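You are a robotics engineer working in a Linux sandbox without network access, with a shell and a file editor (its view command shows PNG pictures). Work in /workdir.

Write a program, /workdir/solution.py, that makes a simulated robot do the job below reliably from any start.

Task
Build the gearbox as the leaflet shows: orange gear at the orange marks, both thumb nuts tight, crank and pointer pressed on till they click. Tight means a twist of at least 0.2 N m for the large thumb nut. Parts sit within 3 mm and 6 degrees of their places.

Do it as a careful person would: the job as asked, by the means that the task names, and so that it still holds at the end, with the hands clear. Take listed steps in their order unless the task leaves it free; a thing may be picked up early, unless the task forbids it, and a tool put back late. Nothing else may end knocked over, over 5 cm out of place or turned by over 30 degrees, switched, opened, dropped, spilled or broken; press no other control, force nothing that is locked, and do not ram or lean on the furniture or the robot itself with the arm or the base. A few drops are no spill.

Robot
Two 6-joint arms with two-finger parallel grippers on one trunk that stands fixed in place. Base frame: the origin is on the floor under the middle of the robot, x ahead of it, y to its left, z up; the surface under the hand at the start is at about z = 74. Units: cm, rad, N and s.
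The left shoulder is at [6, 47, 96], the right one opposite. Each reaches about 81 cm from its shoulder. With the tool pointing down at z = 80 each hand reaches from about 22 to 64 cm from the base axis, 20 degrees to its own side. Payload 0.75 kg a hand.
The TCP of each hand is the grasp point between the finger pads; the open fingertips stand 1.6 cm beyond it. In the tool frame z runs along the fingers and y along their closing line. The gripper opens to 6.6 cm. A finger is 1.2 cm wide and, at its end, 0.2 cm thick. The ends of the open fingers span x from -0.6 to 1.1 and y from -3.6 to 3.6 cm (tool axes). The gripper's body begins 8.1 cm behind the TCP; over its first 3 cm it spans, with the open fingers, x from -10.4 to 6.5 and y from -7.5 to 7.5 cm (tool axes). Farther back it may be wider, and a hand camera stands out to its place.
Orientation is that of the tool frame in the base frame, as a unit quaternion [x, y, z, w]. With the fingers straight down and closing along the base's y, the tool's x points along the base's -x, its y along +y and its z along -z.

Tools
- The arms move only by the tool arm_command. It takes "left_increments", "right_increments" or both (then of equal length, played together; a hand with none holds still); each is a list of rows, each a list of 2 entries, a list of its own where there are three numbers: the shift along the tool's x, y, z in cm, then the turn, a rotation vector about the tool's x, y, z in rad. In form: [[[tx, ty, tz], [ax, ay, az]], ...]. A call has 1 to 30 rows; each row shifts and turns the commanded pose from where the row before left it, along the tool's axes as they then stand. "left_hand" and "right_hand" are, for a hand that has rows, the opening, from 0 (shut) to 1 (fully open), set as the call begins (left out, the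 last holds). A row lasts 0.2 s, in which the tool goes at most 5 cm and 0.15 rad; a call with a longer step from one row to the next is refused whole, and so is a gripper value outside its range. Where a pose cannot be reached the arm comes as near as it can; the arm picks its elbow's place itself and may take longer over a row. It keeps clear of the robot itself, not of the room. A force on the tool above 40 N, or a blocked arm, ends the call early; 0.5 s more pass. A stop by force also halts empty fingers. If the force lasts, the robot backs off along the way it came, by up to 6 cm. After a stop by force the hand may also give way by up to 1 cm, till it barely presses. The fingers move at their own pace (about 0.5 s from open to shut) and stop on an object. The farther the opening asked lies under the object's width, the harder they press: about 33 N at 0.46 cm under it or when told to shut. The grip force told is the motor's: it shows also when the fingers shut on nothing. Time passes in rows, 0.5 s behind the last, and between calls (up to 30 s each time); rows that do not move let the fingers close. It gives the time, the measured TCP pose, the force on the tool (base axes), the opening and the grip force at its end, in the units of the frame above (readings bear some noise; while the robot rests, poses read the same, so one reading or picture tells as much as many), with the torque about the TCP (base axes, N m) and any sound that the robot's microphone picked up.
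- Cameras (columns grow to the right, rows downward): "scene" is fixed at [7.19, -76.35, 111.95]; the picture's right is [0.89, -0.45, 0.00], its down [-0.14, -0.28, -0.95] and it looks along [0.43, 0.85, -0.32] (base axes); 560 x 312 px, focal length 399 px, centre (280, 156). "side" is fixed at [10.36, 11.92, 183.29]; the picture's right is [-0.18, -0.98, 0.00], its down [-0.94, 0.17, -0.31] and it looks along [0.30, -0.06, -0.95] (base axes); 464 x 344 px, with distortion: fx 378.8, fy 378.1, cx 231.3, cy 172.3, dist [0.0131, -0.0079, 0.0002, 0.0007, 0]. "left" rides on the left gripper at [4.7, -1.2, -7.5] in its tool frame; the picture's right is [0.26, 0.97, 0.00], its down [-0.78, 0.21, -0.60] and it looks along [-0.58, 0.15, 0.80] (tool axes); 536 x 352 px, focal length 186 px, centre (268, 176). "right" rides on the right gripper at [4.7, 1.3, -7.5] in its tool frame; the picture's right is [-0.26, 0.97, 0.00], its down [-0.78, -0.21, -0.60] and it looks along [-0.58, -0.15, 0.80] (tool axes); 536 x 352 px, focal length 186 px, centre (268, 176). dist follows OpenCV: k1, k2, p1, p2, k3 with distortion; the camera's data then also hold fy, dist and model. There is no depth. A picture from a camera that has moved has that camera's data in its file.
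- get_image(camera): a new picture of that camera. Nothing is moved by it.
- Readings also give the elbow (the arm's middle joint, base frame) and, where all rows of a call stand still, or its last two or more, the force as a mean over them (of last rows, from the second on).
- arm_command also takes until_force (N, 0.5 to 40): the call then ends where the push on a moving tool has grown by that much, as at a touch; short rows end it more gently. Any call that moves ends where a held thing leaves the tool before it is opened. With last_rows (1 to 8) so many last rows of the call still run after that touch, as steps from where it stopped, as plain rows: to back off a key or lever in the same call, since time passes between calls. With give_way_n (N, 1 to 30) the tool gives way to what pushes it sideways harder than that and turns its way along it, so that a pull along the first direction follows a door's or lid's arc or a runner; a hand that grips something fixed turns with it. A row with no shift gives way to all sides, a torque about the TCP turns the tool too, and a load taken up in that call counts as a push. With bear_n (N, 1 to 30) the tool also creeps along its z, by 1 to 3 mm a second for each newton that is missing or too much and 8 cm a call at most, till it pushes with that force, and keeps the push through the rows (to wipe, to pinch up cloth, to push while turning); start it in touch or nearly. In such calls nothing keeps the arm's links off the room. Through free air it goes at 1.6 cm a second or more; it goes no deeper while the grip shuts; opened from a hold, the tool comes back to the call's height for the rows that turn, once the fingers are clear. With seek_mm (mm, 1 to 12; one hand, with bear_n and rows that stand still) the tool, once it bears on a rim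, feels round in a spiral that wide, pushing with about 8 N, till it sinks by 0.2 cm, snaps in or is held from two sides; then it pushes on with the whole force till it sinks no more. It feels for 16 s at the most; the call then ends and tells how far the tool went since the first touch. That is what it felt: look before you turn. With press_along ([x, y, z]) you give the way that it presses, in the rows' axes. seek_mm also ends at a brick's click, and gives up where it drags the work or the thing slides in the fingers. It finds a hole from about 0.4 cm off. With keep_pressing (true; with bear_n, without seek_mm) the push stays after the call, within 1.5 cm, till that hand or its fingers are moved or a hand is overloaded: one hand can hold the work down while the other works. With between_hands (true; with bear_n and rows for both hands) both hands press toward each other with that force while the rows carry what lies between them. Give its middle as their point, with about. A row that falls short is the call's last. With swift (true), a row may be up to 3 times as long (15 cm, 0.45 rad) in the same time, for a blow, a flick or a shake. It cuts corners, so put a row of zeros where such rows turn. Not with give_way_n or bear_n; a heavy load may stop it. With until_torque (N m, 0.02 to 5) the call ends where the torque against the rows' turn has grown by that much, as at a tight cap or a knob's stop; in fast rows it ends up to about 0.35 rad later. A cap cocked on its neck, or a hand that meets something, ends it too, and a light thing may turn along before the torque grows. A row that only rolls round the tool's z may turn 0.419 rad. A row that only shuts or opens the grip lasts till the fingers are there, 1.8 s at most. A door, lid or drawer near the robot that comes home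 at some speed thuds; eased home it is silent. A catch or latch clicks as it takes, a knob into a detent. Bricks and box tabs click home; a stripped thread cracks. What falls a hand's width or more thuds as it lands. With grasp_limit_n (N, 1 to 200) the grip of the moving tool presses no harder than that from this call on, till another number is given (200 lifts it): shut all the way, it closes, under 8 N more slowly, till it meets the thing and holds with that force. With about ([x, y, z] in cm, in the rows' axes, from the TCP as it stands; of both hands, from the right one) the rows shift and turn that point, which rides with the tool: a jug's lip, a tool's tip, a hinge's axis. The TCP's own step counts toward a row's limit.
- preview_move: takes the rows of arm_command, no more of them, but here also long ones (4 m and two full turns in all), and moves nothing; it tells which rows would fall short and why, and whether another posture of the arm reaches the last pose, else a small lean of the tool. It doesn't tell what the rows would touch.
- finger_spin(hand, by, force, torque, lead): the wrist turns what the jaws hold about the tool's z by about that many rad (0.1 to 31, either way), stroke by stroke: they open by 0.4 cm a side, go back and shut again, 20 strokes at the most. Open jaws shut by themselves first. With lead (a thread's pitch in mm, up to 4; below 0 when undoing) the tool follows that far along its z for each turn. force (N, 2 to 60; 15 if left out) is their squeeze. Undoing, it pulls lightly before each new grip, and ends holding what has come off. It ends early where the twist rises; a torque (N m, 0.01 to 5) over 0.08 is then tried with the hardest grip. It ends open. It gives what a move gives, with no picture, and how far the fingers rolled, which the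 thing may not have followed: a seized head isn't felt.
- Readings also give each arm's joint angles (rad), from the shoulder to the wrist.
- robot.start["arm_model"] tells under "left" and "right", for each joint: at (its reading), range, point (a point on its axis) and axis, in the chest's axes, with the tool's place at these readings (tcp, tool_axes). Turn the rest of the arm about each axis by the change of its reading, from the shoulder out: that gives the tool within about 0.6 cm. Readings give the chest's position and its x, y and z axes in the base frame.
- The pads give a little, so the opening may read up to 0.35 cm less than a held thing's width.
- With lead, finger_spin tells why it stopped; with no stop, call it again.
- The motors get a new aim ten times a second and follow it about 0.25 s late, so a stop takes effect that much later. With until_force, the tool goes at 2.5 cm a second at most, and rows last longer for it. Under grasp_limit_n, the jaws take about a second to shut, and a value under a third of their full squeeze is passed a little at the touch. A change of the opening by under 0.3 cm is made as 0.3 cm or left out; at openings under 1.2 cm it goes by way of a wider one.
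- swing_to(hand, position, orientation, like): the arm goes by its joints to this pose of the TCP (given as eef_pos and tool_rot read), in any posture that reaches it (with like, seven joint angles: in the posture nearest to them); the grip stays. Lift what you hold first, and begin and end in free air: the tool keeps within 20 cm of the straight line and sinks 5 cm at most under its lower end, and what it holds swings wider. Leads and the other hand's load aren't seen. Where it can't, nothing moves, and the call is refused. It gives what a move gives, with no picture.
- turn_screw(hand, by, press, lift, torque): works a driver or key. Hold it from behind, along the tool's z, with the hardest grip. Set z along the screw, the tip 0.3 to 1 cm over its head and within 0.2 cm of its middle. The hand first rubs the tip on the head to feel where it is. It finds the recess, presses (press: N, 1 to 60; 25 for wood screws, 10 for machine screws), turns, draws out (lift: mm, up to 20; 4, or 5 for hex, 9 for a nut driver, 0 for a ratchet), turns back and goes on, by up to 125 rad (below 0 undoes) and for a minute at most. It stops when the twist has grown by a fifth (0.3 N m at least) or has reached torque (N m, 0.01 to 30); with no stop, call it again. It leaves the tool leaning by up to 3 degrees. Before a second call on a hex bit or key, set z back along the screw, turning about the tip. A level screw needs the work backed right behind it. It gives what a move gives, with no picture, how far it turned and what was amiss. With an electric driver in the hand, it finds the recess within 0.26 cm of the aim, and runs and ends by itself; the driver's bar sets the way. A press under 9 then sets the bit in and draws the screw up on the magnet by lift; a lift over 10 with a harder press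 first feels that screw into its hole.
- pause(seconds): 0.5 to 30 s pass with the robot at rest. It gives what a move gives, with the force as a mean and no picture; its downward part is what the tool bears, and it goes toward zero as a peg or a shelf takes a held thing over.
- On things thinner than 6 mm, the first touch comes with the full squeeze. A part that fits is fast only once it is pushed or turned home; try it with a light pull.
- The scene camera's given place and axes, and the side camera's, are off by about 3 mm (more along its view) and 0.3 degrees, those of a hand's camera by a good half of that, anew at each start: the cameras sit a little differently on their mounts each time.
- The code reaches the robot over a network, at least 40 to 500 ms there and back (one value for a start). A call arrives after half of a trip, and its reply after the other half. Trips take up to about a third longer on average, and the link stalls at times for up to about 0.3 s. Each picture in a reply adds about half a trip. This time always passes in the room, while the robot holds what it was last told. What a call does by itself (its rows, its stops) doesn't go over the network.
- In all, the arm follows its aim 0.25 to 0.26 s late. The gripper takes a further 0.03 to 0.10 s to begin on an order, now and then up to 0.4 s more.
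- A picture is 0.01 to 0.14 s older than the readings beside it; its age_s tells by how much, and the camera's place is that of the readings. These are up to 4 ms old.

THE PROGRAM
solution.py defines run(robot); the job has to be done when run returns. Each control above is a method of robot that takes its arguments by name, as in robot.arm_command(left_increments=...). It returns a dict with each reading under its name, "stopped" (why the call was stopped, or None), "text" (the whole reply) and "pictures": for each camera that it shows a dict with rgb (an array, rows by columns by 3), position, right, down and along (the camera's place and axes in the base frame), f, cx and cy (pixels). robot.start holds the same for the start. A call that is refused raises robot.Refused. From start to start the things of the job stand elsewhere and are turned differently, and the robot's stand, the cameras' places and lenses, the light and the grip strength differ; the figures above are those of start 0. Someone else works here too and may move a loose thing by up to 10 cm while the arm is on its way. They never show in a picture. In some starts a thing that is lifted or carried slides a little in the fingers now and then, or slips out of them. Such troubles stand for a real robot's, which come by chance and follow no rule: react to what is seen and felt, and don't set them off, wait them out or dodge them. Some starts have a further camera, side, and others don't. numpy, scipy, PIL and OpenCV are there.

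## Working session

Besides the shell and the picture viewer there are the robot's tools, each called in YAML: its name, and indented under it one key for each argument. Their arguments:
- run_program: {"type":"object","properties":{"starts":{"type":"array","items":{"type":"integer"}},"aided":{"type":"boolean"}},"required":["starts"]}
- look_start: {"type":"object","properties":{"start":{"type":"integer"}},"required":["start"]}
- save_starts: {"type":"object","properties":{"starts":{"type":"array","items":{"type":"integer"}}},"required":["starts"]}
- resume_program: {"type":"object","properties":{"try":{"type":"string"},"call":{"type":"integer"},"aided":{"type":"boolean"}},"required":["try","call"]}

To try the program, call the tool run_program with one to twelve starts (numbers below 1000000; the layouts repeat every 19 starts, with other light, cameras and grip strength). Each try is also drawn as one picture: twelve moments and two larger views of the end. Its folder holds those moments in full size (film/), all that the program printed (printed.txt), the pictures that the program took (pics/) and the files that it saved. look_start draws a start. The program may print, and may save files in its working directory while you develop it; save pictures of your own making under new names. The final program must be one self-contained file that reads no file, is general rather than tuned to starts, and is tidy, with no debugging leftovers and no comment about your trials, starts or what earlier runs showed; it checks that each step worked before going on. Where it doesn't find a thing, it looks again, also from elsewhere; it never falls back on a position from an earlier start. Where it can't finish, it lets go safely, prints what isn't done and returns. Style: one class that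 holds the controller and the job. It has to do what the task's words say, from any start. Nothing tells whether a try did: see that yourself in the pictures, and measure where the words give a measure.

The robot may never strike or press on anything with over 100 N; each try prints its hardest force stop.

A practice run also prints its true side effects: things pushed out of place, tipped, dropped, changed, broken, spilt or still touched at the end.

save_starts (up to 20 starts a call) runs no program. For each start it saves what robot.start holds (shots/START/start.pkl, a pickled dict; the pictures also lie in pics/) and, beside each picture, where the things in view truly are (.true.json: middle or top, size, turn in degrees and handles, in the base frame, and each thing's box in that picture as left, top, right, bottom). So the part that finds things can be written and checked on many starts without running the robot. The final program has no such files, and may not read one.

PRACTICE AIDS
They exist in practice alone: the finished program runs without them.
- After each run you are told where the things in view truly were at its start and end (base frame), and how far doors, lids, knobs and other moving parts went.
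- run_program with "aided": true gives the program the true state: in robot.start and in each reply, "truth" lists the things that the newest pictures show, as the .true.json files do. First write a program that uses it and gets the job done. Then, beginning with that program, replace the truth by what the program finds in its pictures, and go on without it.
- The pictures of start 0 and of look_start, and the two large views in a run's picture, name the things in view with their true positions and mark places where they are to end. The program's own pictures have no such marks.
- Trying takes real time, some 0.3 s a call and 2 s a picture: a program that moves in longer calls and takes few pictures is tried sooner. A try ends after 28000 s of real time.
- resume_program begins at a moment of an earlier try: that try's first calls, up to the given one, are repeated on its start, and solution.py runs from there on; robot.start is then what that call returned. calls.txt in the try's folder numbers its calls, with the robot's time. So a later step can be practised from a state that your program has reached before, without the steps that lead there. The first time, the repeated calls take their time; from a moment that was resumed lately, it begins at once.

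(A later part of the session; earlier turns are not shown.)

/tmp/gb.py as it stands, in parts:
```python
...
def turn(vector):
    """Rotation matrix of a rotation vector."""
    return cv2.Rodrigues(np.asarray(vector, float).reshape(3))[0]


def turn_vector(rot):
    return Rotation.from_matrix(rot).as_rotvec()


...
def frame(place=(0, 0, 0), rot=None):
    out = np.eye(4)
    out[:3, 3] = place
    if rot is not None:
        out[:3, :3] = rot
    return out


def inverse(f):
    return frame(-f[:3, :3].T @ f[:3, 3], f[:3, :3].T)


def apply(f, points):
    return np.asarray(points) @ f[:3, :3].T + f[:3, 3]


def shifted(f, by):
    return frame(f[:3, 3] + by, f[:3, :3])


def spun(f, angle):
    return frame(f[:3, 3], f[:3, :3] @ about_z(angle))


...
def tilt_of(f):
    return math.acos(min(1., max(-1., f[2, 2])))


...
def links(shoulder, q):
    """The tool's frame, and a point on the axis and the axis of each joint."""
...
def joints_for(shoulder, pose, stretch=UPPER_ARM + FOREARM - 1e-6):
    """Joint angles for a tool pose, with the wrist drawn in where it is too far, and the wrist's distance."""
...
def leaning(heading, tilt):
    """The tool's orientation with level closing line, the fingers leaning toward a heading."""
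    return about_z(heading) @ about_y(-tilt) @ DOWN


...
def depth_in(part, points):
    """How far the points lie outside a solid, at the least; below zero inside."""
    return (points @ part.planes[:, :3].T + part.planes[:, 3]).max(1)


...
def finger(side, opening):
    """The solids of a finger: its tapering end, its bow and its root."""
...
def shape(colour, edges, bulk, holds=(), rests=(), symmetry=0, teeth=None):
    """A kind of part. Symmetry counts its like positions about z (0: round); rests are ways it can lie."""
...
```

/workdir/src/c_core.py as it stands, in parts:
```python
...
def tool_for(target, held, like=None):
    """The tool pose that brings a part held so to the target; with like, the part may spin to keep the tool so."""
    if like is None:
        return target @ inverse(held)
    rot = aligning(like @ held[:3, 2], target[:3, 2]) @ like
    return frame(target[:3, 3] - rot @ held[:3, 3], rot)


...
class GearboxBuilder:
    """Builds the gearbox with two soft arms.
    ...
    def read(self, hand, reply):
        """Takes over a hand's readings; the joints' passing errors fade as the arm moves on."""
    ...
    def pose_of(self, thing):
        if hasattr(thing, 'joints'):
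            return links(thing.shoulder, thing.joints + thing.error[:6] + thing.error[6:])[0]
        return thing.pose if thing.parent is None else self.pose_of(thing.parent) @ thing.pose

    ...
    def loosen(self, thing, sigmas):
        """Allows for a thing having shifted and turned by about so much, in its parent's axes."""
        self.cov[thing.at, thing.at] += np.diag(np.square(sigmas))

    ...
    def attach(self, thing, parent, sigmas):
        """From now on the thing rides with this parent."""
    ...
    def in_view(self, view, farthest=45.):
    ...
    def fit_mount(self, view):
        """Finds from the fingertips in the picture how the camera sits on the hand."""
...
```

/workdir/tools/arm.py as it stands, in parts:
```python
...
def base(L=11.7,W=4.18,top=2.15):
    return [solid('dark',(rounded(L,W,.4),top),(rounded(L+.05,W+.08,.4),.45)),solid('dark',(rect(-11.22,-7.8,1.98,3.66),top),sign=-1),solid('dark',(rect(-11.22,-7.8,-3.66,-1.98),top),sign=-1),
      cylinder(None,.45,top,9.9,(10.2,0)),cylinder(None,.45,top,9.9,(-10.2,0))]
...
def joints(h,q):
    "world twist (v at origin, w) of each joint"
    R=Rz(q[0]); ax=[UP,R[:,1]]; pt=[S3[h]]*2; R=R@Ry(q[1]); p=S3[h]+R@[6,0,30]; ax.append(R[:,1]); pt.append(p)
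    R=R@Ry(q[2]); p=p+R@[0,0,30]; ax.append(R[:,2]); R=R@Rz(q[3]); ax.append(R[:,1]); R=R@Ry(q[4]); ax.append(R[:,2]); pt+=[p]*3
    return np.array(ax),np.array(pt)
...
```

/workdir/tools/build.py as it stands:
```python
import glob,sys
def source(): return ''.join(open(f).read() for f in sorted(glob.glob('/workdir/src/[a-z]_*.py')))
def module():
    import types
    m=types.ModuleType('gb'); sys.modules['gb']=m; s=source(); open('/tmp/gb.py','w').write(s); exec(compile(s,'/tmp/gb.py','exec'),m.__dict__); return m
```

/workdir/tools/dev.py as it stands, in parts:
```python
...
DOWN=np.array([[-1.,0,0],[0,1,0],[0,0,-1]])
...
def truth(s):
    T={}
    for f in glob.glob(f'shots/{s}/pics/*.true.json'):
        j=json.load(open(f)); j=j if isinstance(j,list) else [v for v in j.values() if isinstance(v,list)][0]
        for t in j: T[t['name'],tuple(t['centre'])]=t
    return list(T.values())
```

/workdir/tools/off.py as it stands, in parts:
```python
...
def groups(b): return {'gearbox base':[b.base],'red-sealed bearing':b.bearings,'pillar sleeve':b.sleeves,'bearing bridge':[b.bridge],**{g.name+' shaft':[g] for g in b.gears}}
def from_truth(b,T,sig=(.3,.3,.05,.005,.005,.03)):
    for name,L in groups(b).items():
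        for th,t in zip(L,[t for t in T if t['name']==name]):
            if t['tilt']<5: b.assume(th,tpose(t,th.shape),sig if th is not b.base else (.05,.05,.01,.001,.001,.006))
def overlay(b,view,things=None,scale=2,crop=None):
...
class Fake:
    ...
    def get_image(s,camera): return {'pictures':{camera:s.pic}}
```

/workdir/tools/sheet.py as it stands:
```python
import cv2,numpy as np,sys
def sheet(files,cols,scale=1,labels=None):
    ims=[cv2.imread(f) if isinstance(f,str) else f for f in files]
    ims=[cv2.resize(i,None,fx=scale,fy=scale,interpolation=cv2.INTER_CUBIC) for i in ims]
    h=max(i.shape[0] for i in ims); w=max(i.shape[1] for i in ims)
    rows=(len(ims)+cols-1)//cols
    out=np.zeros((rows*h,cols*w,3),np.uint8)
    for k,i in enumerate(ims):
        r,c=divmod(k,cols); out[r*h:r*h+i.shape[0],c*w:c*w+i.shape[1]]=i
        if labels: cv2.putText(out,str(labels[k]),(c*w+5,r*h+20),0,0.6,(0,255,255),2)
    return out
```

View /workdir/view/a.png

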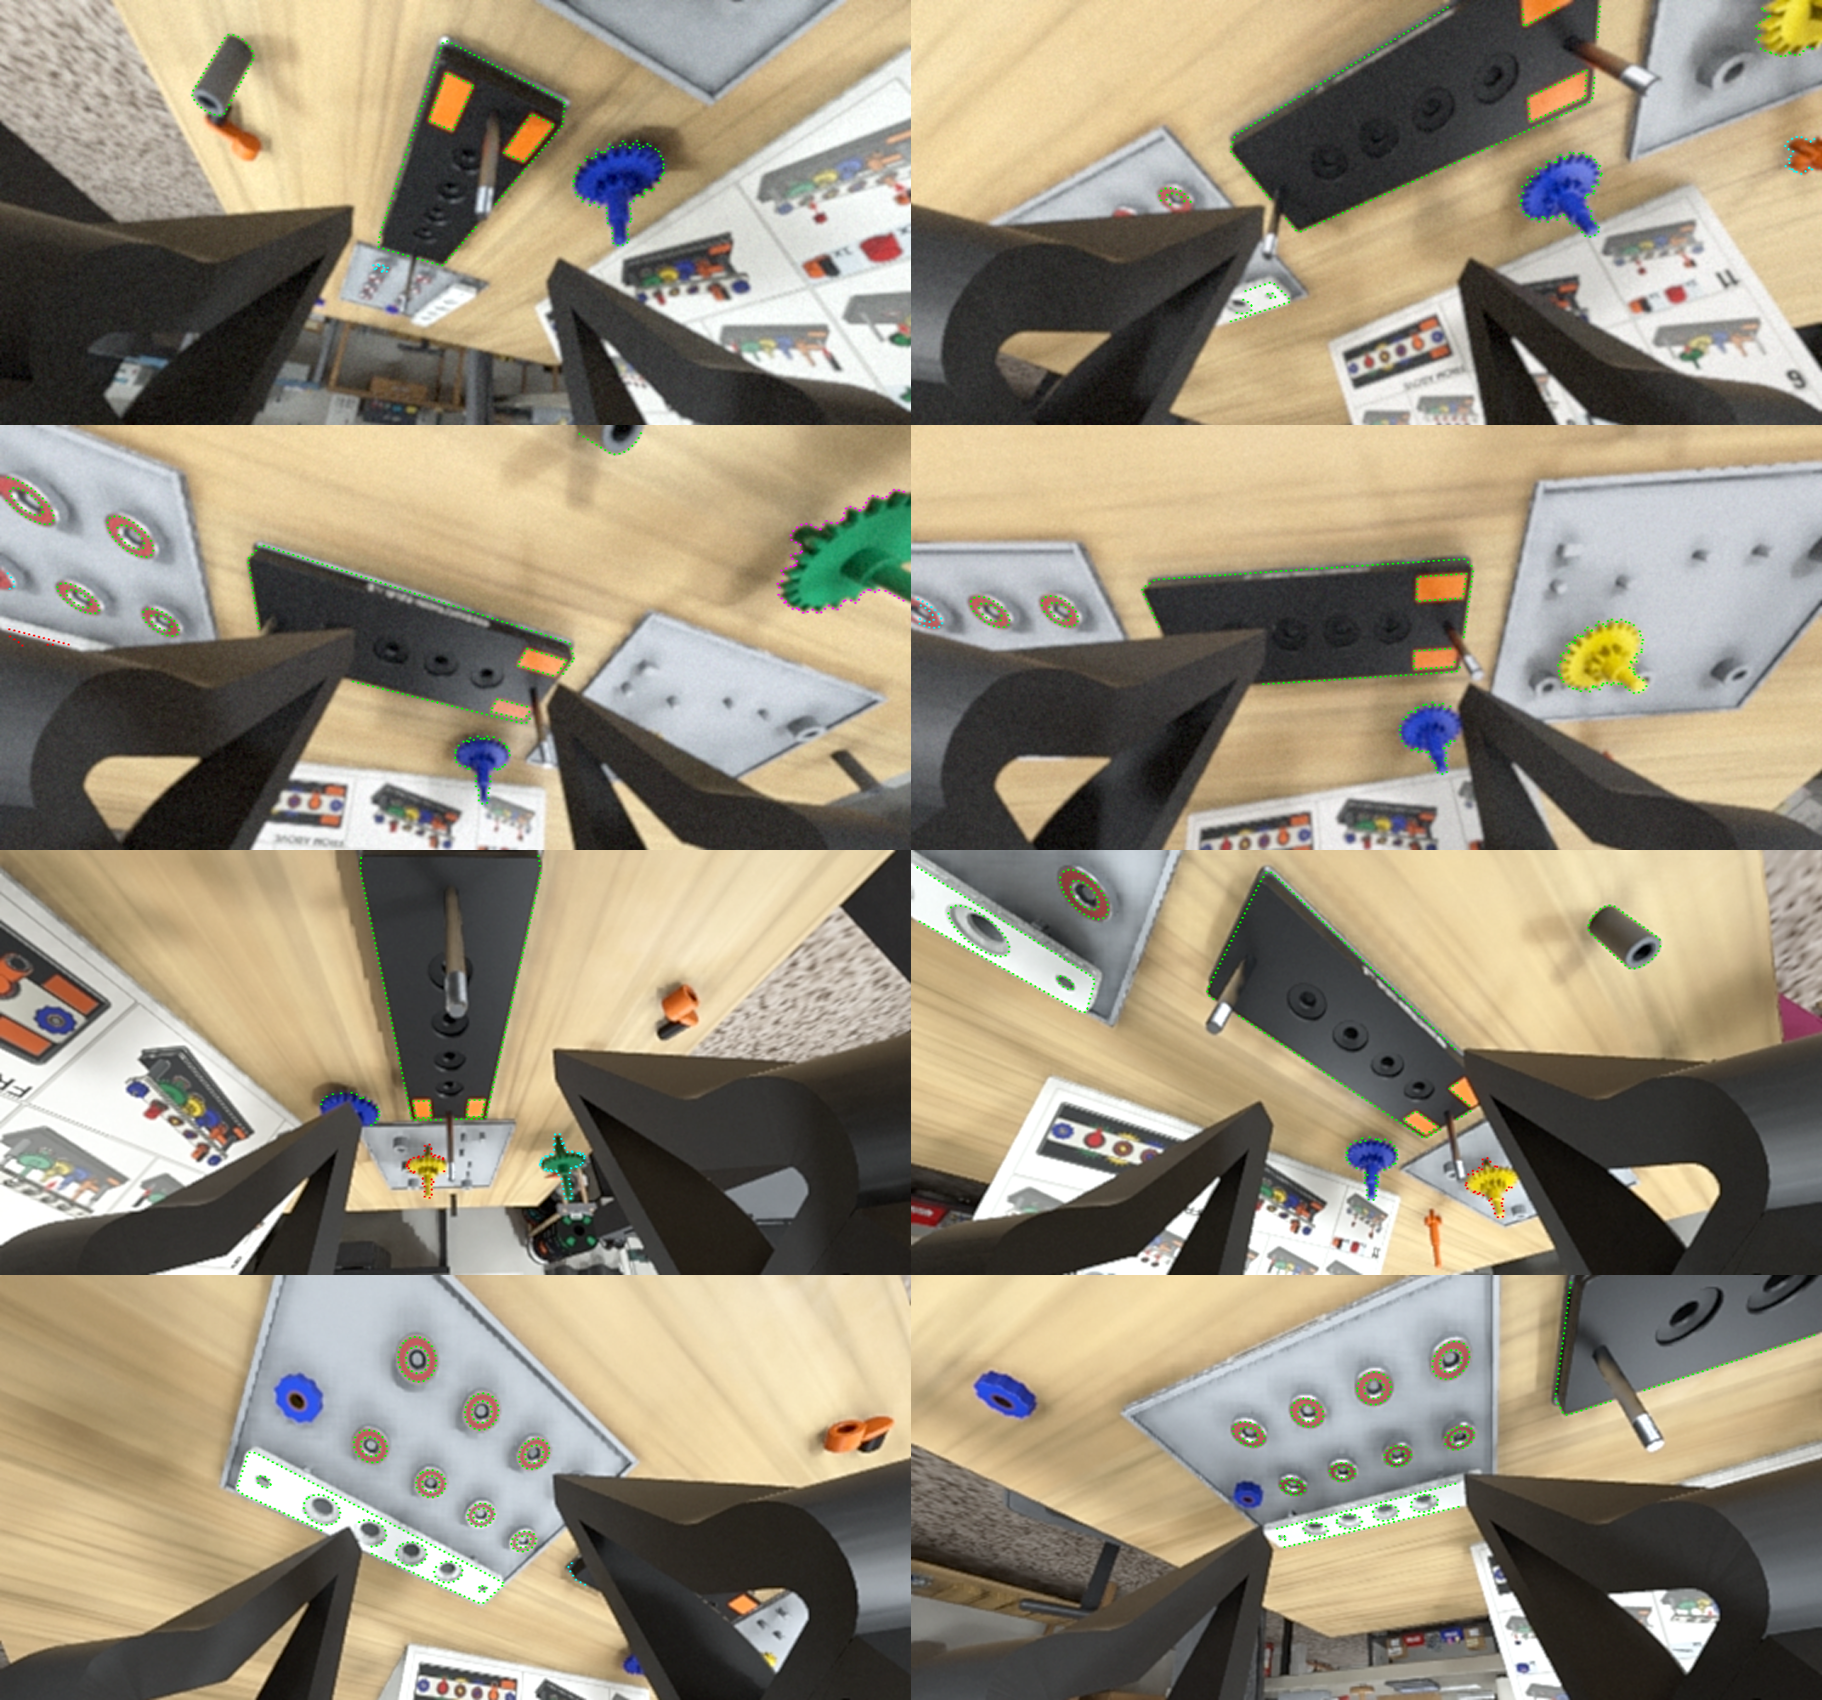

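```bash
cd /workdir; cat > src/d_motion.py <<'E'

    # ------------------------------------------------------------ moving

    def call(self, tool, **arguments):
        self.reply = getattr(self.robot, tool)(**arguments)
        for hand in self.hands:
            self.read(hand, self.reply)
        return self.reply

    def sag(self, hand, q):
        """How far gravity pulls each joint beyond its command."""
        _, points, axes = links(hand.shoulder, q)
        middles = (points[1] + points[2]) / 2, (points[2] + points[3]) / 2, points[3] + 10 * axes[5]
        out = np.zeros(6)
        for joint, first, softness in ((1, 0, 2.2e-4), (2, 1, 1.6e-4), (3, 2, 3e-4), (4, 2, 3e-4)):
            out[joint] = softness * sum(np.cross(UP, middle - points[joint]) for middle in middles[first:]) @ axes[joint]
        return out + hand.bias

    def send(self, hand, poses, opening=None, **options):
        """Plays the poses as the hand's commands, one row each. True if the call ran to its end."""
        rows = []
        for pose in poses:
            step = inverse(hand.command) @ pose
            vector = turn_vector(step[:3, :3])
            count = int(max(np.linalg.norm(step[:3, 3]) / 4.8, np.linalg.norm(vector) / .145)) + 1
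            rows += [[(turn(-vector * k / count) @ step[:3, 3] / count).tolist(), (vector / count).tolist()]
                     for k in range(count)]
            hand.command = pose
        if opening is not None:
            options[f'{hand.name}_hand'] = min(1., opening / WIDEST)
        for first in range(0, len(rows), 30):
            reply = self.call('arm_command', **{f'{hand.name}_increments': rows[first:first + 30]}, **options)
            if reply['stopped'] or 'out of reach' in reply['text']:
                hand.command = links(hand.shoulder, hand.joints)[0]
                return False
        return True

    def follow(self, hand, path, opening=None, learn=True, **options):
        """Leads the joints along true joint angles, each command ahead by its joint's sag and friction."""
        path = np.array(path) - hand.error[:6] - hand.error[6:]
        lead = joints_for(hand.shoulder, hand.command)[0] - hand.joints + self.sag(hand, hand.joints)
        start, mark, way, poses = hand.joints, hand.joints.copy(), np.zeros(6), []
        for q in path:
            moved = np.abs(q - mark) > 4e-4
            way[moved], mark[moved] = np.sign(q - mark)[moved], q[moved]
            lead = np.where(way, way * hand.friction, lead)
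            poses.append(links(hand.shoulder, q + lead - self.sag(hand, q))[0])
        done = self.send(hand, poses, opening, **options)
        if done and learn:
            short = np.clip(path[-1] - hand.joints, -.006, .006) * (np.abs(path[-1] - start) > .002)
            hand.bias -= .25 * short
            hand.friction = np.clip(hand.friction + .25 * short * way, 0, 2.5 * FRICTION)
        return done

    def line(self, hand, start, goal, speed, about=np.zeros(3)):
        """Joint angles, one set a row, that take a point on the tool straight from one pose to another."""
        vector = turn_vector(goal[:3, :3] @ start[:3, :3].T)
        first, last = apply(start, about), apply(goal, about)
        count = int(max(np.linalg.norm(last - first), 18 * np.linalg.norm(vector)) / (.2 * speed) * 1.3) + 2
        path = []
        for share in np.sin(np.arange(1, count + 1) / count * np.pi / 2):
            rot = turn(vector * share) @ start[:3, :3]
            path.append(joints_for(hand.shoulder, frame(first + share * (last - first) - rot @ about, rot), STRETCH + .6)[0])
        return path

    def move(self, hand, goal, speed=5., **options):
        return self.follow(hand, self.line(hand, self.pose_of(hand), goal, speed), **options)

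    def set_jaws(self, hand, opening, **options):
        self.send(hand, [hand.command], opening, **options)

    def travel(self, hand, goal, opening=None):
        """Goes up, across above everything that stands on the table, and down to the goal."""
        start = self.pose_of(hand)
        under = np.vstack([FINGERTIP, HAND_BODY[1].points, HAND_BODY[2].points])
        if hand.held:
            under = np.vstack([under, apply(hand.held.pose, hand.held.shape.points)])
        floor = TABLE + 15.
        ends = [shifted(pose, UP * max(0, floor - apply(pose, under)[:, 2].min())) for pose in (start, goal)]
        first, last = (joints_for(hand.shoulder, pose, STRETCH)[0] for pose in ends)
        count = int(np.max(np.abs(last - first) / [.06, .07, .09, .11, .11, .13]) * 1.2) + 2
        path = self.line(hand, start, ends[0], 12.) if ends[0][2, 3] > start[2, 3] + .1 else []
        for share in np.arange(1, count + 1) / count:
            pose = links(hand.shoulder, first + (last - first) * (share - .4 * np.sin(2 * np.pi * share) / np.pi))[0]
            pose = shifted(pose, UP * max(0, floor - apply(pose, under)[:, 2].min()))
            path.append(joints_for(hand.shoulder, pose, STRETCH)[0])
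        return self.follow(hand, path + self.line(hand, ends[1], goal, 10.), opening)

    def park(self, hand):
        side = np.sign(hand.shoulder[1])
        self.travel(hand, frame([hand.shoulder[0] + 24, side * 44, TABLE + 24], leaning(-.15 * side, 0)))
E
cat > src/f_plan.py <<'E'

    # ------------------------------------------------------------ planning

    def obstacles(self, without=None):
        return np.vstack([apply(self.pose_of(part), part.shape.cloud) for part in self.parts
                          if part.pose is not None and part is not without and part.parent not in self.hands])

    def posture_cost(self, hand, pose):
        """How awkward a tool pose is for an arm; infinite if it is out of reach."""
        q, distance = joints_for(hand.shoulder, pose)
        if not (24 < distance < STRETCH and .32 < q[4] < 2.05 and abs(q[3]) < 2.5 and abs(q[5]) < 2.85 and q[1] < 1.15):
            return np.inf
        return (3 * tilt_of(pose @ frame(rot=DOWN)) ** 2 + .12 * max(0, distance - 56) ** 2 + .12 * q[5] ** 2
                + .3 * q[3] ** 2 + 6 * max(0, .65 - q[4]) ** 2)

    def contact_cost(self, pose, opening, points):
        """How near the hand comes to the table and to the points; infinite if it touches."""
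        points = apply(inverse(pose), points[np.linalg.norm(points - pose[:3, 3], axis=1) < 20])
        fingers = finger(-1, opening) + finger(1, opening)
        cost = 0.
        for part in fingers + HAND_BODY:
            fine = part is fingers[0] or part is fingers[3]
            gap = apply(pose, part.points)[:, 2].min() - TABLE + fine
            if len(points):
                gap = min(gap, depth_in(part, points).min())
            gap = gap * 4 + .3 if fine else gap
            if gap < .5:
                return np.inf
            cost += max(0, 2 - gap) ** 2
        return cost

    def best_pose(self, hand, poses, opening, points, limit=np.inf):
        """The cost and number of the best of the tool poses, to be reached from above."""
        best = limit, None
        for cost, number in sorted((self.posture_cost(hand, pose), k) for k, pose in enumerate(poses)):
            if cost >= best[0]:
                break
            cost = max(cost, self.posture_cost(hand, shifted(poses[number], 2.5 * UP)))
            if cost < best[0]:
                cost += self.contact_cost(poses[number], opening, points)
            if cost < best[0]:
                best = cost, number
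        return best

    def alike(self, part, pose):
        """The poses in which a part lies just as in this one."""
        count = part.shape.symmetry or 24
        return [spun(pose, 2 * np.pi * k / count) for k in range(count)]

    def plan_direct(self, part, source, targets, hands=None):
        """The best way to take a part from where it lies to one of the targets in one grip."""
        around, elsewhere = self.obstacles(), self.obstacles(part)
        best = Record(cost=np.inf)
        for hand in hands or self.hands:
            for grip in part.shape.grips:
                opening = grip.width + .9
                takes = [pose @ grip.frame for pose in self.alike(part, source)]
                cost, take = self.best_pose(hand, takes, opening, around, best.cost)
                if take is not None:
                    puts = [pose @ grip.frame for pose in targets]
                    more, put = self.best_pose(hand, puts, opening, elsewhere, best.cost - cost)
                    if put is not None:
                        best = Record(cost=cost + more, hand=hand, grip=grip, take=takes[take], put=puts[put],
                                      target=targets[put])
        return best if best.cost < np.inf else None
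E
cat > src/g_job.py <<'E'

    # ------------------------------------------------------------ handling

    def grasp_pose(self, part, plan):
        like = plan.take[:3, :3] if part.shape.symmetry == 0 else None
        poses = [tool_for(pose, inverse(plan.grip.frame), like) for pose in self.alike(part, self.pose_of(part))[:2]]
        return max(poses[:max(1, part.shape.symmetry)], key=lambda pose: np.trace(pose[:3, :3].T @ plan.take[:3, :3]))

    def take(self, part, plan):
        hand = plan.hand
        self.travel(hand, shifted(self.grasp_pose(part, plan), 4 * UP), plan.grip.width + 1.1)
        for height in (2., .8, 0):
            self.look(hand)
            self.move(hand, shifted(self.grasp_pose(part, plan), height * UP), 4.)
        self.look(hand)
        self.set_jaws(hand, 0)
        hand.held = part
        self.attach(part, hand, [.05, .15, .05, .02, .03, .02])
        self.look(hand)
        self.move(hand, shifted(self.pose_of(hand), 2.5 * UP), 3.)
        self.loosen(part, [.05, .05, .05, .02, .04, .02])
        self.look(hand)

    def carrying_pose(self, hand, target, like):
        return tool_for(target, hand.held.pose, like if hand.held.shape.symmetry == 0 else None)

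    def let_go(self, hand, parent):
        part = hand.held
        self.set_jaws(hand, hand.opening + .9)
        hand.held = None
        self.attach(part, parent, [.1, .1, .2, .03, .03, .03])
E
cat > tools/hooks.py <<'E'
from off import *
import os
KEYS=('time','stopped')
class Dev(GearboxBuilder):
    def __init__(s,robot):
        super().__init__(robot); s.ncall=0; s.npic=0; s.truth={}; s.moves=[]; s.t0=time.time(); s.open_log(); s.keep(robot.start)
    def open_log(s): s.f=open('log.txt','a'); os.makedirs('ov',exist_ok=True)
    def log(s,*a): print(f'[{s.ncall} {s.reply["time"]:.0f}s]',*a,file=s.f,flush=True)
    def keep(s,r):
        if r.get('truth'): s.truth=r['truth']
    def call(s,tool,**k):
        r=super().call(tool,**k); s.ncall+=1; s.keep(r)
        extra={a:b for a,b in r.items() if not any(a.startswith(p) for p in('left_','right_','chest','left joints','right joints')) and a not in('time','text','pictures','truth','stopped')}
        if r['stopped'] or extra or tool!='arm_command': s.log('  !!',tool,r['stopped'],extra)
        return r
    def follow(s,hand,path,opening=None,learn=True,**o):
        q0=hand.joints.copy(); e=hand.error[:6]+hand.error[6:]; r=super().follow(hand,path,opening,learn,**o)
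        goal=links(hand.shoulder,np.array(path[-1])-e)[0]; at=links(hand.shoulder,hand.joints)[0]
        s.moves.append(dict(hand=hand.name,q0=q0,path=np.array(path)-e,q=hand.joints.copy(),cmd=joints_for(hand.shoulder,hand.command)[0],learn=learn,held=hand.held and hand.held.name,F=hand.force))
        s.log(f'  move {hand.name[0]} n={len(path)} err mm',((at-goal)[:3,3]*10).round(1),'dq',((hand.joints-path[-1]+e)*1e3).round(0),'F',hand.force.round(0),'open',hand.opening)
        return r
    def photograph(s,hand):
        real=s.robot.get_image
        def spy(**k): r=real(**k); s.keep(r); s.raw=r['pictures'][hand.name]; return r
        class P: get_image=staticmethod(spy)
        rb=s.robot; s.robot=P
        try: v=super().photograph(hand)
        finally: s.robot=rb
        s.ncall+=1; s.npic+=1; return v
    def look(s,hand):
        v=super().look(hand); cv2.imwrite(f'ov/{s.ncall:04d}.jpg',overlay(s,v),[1,88])
        s.log(f'  look {hand.name[0]}',' '.join(f'{t.name[:4]}:{t.support:.1f}' for t in s.in_view(v,32) if t.support is not None and (t.support<.75 or t is hand.held)))
        return v
    def other(s,cam,tag=''):
        r=s.robot.get_image(camera=cam); s.ncall+=1; s.keep(r); P=r['pictures'][cam]; cv2.imwrite(f'ov/{s.ncall:04d}_{cam}.jpg',P['rgb'][...,::-1],[1,92]); return P
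    def true_of(s,part):
        name=[n for n,L in groups(s).items() if any(p is part for p in L)]
        T=[t for t in s.truth if name and t['name']==name[0]]
        if not T: return None
        c=apply(s.pose_of(part),part.shape.centre); t=min(T,key=lambda t:np.linalg.norm(c-t['centre']))
        return t
    def tell(s,part,tag=''):
        t=s.true_of(part); P=s.pose_of(part); B=inverse(s.pose_of(s.base))@P
        s.log(tag,part.name,'in base',B[:3,3].round(2),'axis',B[:2,2].round(3),'| est',apply(P,part.shape.centre).round(2),'| true',t and (t['centre'],t['tilt'],t['foot_top_z']))
    def save(s,name):
        d={k:v for k,v in s.__dict__.items() if k not in('robot','f')}; pickle.dump(d,open(f'{name}.pkl','wb')); s.log('SAVED',name)
    @classmethod
    def load(c,robot,path):
        s=c.__new__(c); s.__dict__.update(pickle.load(open(path,'rb'))); s.robot=robot; s.open_log(); return s
E
cat > solution.py <<'E'
import sys; sys.path.insert(0,'/workdir/tools')
from hooks import *
def run(robot):
    b=Dev(robot); T=list(robot.start['truth']); from_truth(b,T); L,R=b.hands
    for h in b.hands: b.park(h); b.fit_mount(b.photograph(h))
    B=b.pose_of(b.base)
    for h in (L,R):
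        d=B[:3,3]-h.shoulder; hd=math.atan2(d[1],d[0])
        for dh,tilt,dist in((0,.3,16),(-hd*.9,.15,13),(hd*.6,.2,14)):
            rot=leaning(hd+dh,tilt); p=B[:3,3]+[0,0,2]-rot[:,2]*dist+rot[:,0]*3
            b.travel(h,frame(p,rot)); b.look(h)
        b.park(h)
    def insert(part,seat,first,over=.6):
        plan=b.plan_direct(part,b.pose_of(part),b.alike(part,shifted(b.pose_of(b.base)@seat,.3*UP)))
        if plan is None: b.log('NO PLAN',part.name); return
        h=plan.hand; b.log('PLAN',part.name,h.name,'cost',round(plan.cost,2),'tilt',np.degrees(plan.grip.tilt),b.pose_of(part)[:3,3])
        for o in b.hands:
            if o is not h and b.pose_of(o)[0,3]>32: b.park(o)
        b.take(part,plan); b.tell(part,'HELD'); b.log('in hand',(plan.grip.frame@part.pose)[:3,3],(plan.grip.frame@part.pose)[:2,2],h.opening)
        at=lambda z: b.carrying_pose(h,shifted(b.pose_of(b.base)@seat,z*UP),plan.put[:3,:3])
        b.travel(h,at(first+2.5)); b.loosen(part,[.05,.05,.05,.02,.04,.02])
        for z in (1.2,.6,.25):
            b.look(h); b.move(h,at(first+z),3.)
        b.look(h); b.tell(part,'ABOVE')
        if first>1: b.move(h,at(first-.8),1.5,learn=False); b.loosen(part,[.05,.05,.05,.02,.04,.02]); b.look(h); b.tell(part,'ENTER')
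        b.move(h,at(-over),2,learn=False); b.loosen(part,[.05,.05,.05,.02,.04,.02]); b.look(h); b.tell(part,'DOWN')
        b.move(h,b.pose_of(h),2,learn=False)
        b.let_go(h,b.base); b.move(h,shifted(b.pose_of(h),3*UP)); b.look(h); b.look(h); b.tell(part,'LEFT'); b.tell(b.base)
    free=list(b.bearings)
    for x in POCKETS:
        part=min(free,key=lambda t:np.linalg.norm((t.pose if t.pose is not None else frame())[:2,3]-[30,0])); free=[t for t in free if t is not part]
        insert(part,frame([x,0,DECK-.4]),.4)
    b.save('bearings')
    for x,g in zip(POCKETS,b.gears):
        if g.pose is not None: insert(g,frame([x,0,.95]),1.6)
    b.save('gears')
    for x,g in zip(STUDS,b.sleeves):
        if g.pose is not None: insert(g,frame([x,0,DECK]),STUD_TOP-DECK)
    b.save('sleeves')
    for h in b.hands: b.park(h)
    print('real',time.time()-b.t0)
E
sed -i 's/part.parent not in self.hands/not any(part is hand.held for hand in self.hands)/' src/f_plan.py
python - <<'E'
import sys; sys.path.insert(0,'/workdir/tools')
from off import *
for s in range(19):
    R=Fake(pickle.load(open(f'/workdir/shots/{s}/start.pkl','rb'))); b=GearboxBuilder(R); from_truth(b,dev.truth(s)); out=[]; t0=time.time()
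    for part,seat in [(b.bearings[0],(-6,0,1.75)),(b.bearings[0],(6,0,1.75))]+[(g,(x,0,.95)) for g,x in zip(b.gears,POCKETS)]+[(g,(x,0,2.15)) for g,x in zip(b.sleeves,STUDS)]+[(b.bridge,(0,0,7.15))]:
        if part.pose is None: out.append('  ?  '); continue
        p=b.plan_direct(part,b.pose_of(part),b.alike(part,shifted(b.pose_of(b.base)@frame(seat),.3*UP)))
        out.append('  -  ' if p is None else f'{p.hand.name[0]}{np.degrees(p.grip.tilt):2.0f}/{p.cost:.0f}')
    print(s,b.base.pose[:2,3],out,round(time.time()-t0,1))
E
```

```text
0 [43.4  4.3] ['r36/4', 'r29/3', 'l 8/0', 'l 0/0', 'l15/1', '  ?  ', 'l22/2', 'l22/2', 'r15/1'] 0.4
1 [46.   6.3] ['r47/7', 'r29/4', 'l 0/0', 'l 8/0', '  ?  ', 'l15/1', 'l 0/0', 'r22/1', 'r29/3'] 0.3
2 [48.1 -0.3] ['r29/3', 'r29/3', 'l 8/0', 'l15/1', 'l22/2', 'l29/3', 'l15/1', 'l42/4', 'r15/1'] 0.4
3 [48.7  4.9] ['r47/8', 'r29/5', 'l 8/0', 'l 8/0', 'l15/1', 'l22/1', 'l 8/0', 'l22/2', 'r22/1'] 0.4
4 [45.6  6.7] ['r47/7', 'r29/4', 'l15/1', 'l 0/0', 'l 8/0', 'l15/1', 'l 0/0', 'l22/1', 'r22/2'] 0.4
5 [46.2  1.4] ['r29/3', 'r29/4', 'l 8/0', 'l 8/0', 'l15/1', 'l22/2', 'l15/1', 'r 0/0', 'r15/1'] 0.5
6 [53.3 15.2] ['l52/9', 'l52/8', 'l 0/0', 'l 8/0', 'l 8/0', 'l15/0', 'l 0/0', 'l22/1', '  -  '] 0.2
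7 [50.3  0.3] ['r36/3', 'r29/3', 'l15/1', 'l22/1', 'l29/2', 'l36/4', 'l22/1', 'r22/2', '  -  '] 0.4
8 [49.8 -1.1] ['r36/4', 'r29/3', 'l15/1', 'l22/1', 'l29/2', 'l36/3', 'l 8/0', 'l47/6', 'r22/2'] 0.5
9 [45.4 -6.2] ['r15/1', 'r15/2', 'l15/1', 'r 8/0', 'l29/3', 'l42/4', 'l 8/0', '  -  ', 'r 0/0'] 0.5
10 [44.8 14.1] ['l47/11', 'r47/7', 'l 0/0', 'l22/1', 'l 0/0', 'l 0/0', 'l 0/0', 'l 8/0', '  -  '] 0.4
11 [53.9  9.4] ['  -  ', 'r36/6', 'l 8/0', 'l15/1', 'l15/1', 'l22/1', 'l 8/0', 'r29/2', '  -  '] 0.3
12 [52.  5.] ['  -  ', 'r29/6', 'l22/1', 'l22/1', 'l22/1', 'l29/2', 'l 0/0', 'l36/3', 'r36/4'] 0.3
13 [43.8 -5.6] ['r15/2', 'r15/2', 'l15/0', 'l22/2', 'l29/2', 'l36/4', 'l 0/0', 'r42/4', 'r 0/0'] 0.4
14 [44.6  3.6] ['r36/4', 'r29/3', 'l 0/0', 'l 8/0', 'l 8/1', 'l22/1', 'l 0/0', 'l29/2', 'r15/1'] 0.4
15 [49.   3.7] ['r42/5', 'r29/4', 'l15/1', 'l15/1', 'l15/1', 'l22/2', 'l 0/0', 'l29/3', 'r22/2'] 0.5
16 [47.2 10.9] ['  -  ', 'r36/6', 'l 0/0', 'l 0/0', 'l15/1', 'l15/0', 'l 0/0', 'l15/1', 'r36/4'] 0.3
17 [49.   4.5] ['r47/7', 'r29/5', 'l 8/0', 'l 8/0', 'l15/1', 'r15/1', 'l 0/0', 'l29/3', 'r22/2'] 0.5
18 [49.  1.] ['r36/4', 'r29/3', 'l 8/0', 'l15/1', 'l22/1', 'l29/3', 'l 8/0', 'l36/4', 'r22/1'] 0.4
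```

```bash
cd /workdir && ls -la . src tools runs && wc -l src/*.py tools/*.py solution.py
```

```text
.:
total 40
drwxr-xr-x  9 agent agent 4096 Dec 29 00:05 .
drwxr-xr-x 22 root  root  4096 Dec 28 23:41 ..
drwxr-xr-x  2 agent agent 4096 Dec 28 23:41 pics
drwxr-xr-x 10 agent agent 4096 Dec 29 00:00 runs
drwxr-xr-x 21 agent agent 4096 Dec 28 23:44 shots
-rw-r--r--  1 agent agent 2396 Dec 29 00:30 solution.py
drwxr-xr-x  2 agent agent 4096 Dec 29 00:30 src
drwxr-xr-x  3 agent agent 4096 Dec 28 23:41 start0
drwxr-xr-x  3 agent agent 4096 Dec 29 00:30 tools
drwxr-xr-x  2 agent agent 4096 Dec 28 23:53 view

runs:
total 40
drwxr-xr-x 10 agent agent 4096 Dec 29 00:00 .
drwxr-xr-x  9 agent agent 4096 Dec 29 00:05 ..
drwxr-xr-x  4 agent agent 4096 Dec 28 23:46 002_start0
drwxr-xr-x  4 agent agent 4096 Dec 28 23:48 003_start0
drwxr-xr-x  4 agent agent 4096 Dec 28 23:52 004_start9
drwxr-xr-x  4 agent agent 4096 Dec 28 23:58 005_start9
drwxr-xr-x  4 agent agent 4096 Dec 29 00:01 006_start0
drwxr-xr-x  4 agent agent 4096 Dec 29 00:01 006_start12
drwxr-xr-x  4 agent agent 4096 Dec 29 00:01 006_start3
drwxr-xr-x  4 agent agent 4096 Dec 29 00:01 006_start9

src:
total 64
drwxr-xr-x 2 agent agent  4096 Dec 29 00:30 .
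drwxr-xr-x 9 agent agent  4096 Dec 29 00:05 ..
-rw-r--r-- 1 agent agent 12786 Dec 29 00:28 a_geo.py
-rw-r--r-- 1 agent agent  5723 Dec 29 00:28 b_shapes.py
-rw-r--r-- 1 agent agent 14355 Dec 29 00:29 c_core.py
-rw-r--r-- 1 agent agent  5193 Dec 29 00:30 d_motion.py
-rw-r--r-- 1 agent agent  3442 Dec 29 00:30 f_plan.py
-rw-r--r-- 1 agent agent  1384 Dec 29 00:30 g_job.py

tools:
total 72
drwxr-xr-x 3 agent agent 4096 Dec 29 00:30 .
drwxr-xr-x 9 agent agent 4096 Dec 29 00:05 ..
drwxr-xr-x 2 agent agent 4096 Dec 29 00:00 __pycache__
-rw-r--r-- 1 agent agent 3919 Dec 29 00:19 arm.py
-rw-r--r-- 1 agent agent  300 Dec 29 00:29 build.py
-rw-r--r-- 1 agent agent  544 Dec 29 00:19 cal9.py
-rw-r--r-- 1 agent agent 4173 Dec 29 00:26 dev.py
-rw-r--r-- 1 agent agent 8692 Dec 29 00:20 geo.py
-rw-r--r-- 1 agent agent 3239 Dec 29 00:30 hooks.py
-rw-r--r-- 1 agent agent 1651 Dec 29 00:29 off.py
-rw-r--r-- 1 agent agent  951 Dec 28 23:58 plot.py
-rw-r--r-- 1 agent agent  577 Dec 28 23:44 sheet.py
-rw-r--r-- 1 agent agent  264 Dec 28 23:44 up.py
-rw-r--r-- 1 agent agent 4859 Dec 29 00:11 vis.py
  307 src/a_geo.py
  109 src/b_shapes.py
  270 src/c_core.py
   91 src/d_motion.py
   65 src/f_plan.py
   31 src/g_job.py
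   58 tools/arm.py
    5 tools/build.py
    7 tools/cal9.py
   83 tools/dev.py
  203 tools/geo.py
   49 tools/hooks.py
   25 tools/off.py
   15 tools/plot.py
   11 tools/sheet.py
    6 tools/up.py
   77 tools/vis.py
   41 solution.py
 1453 total
```

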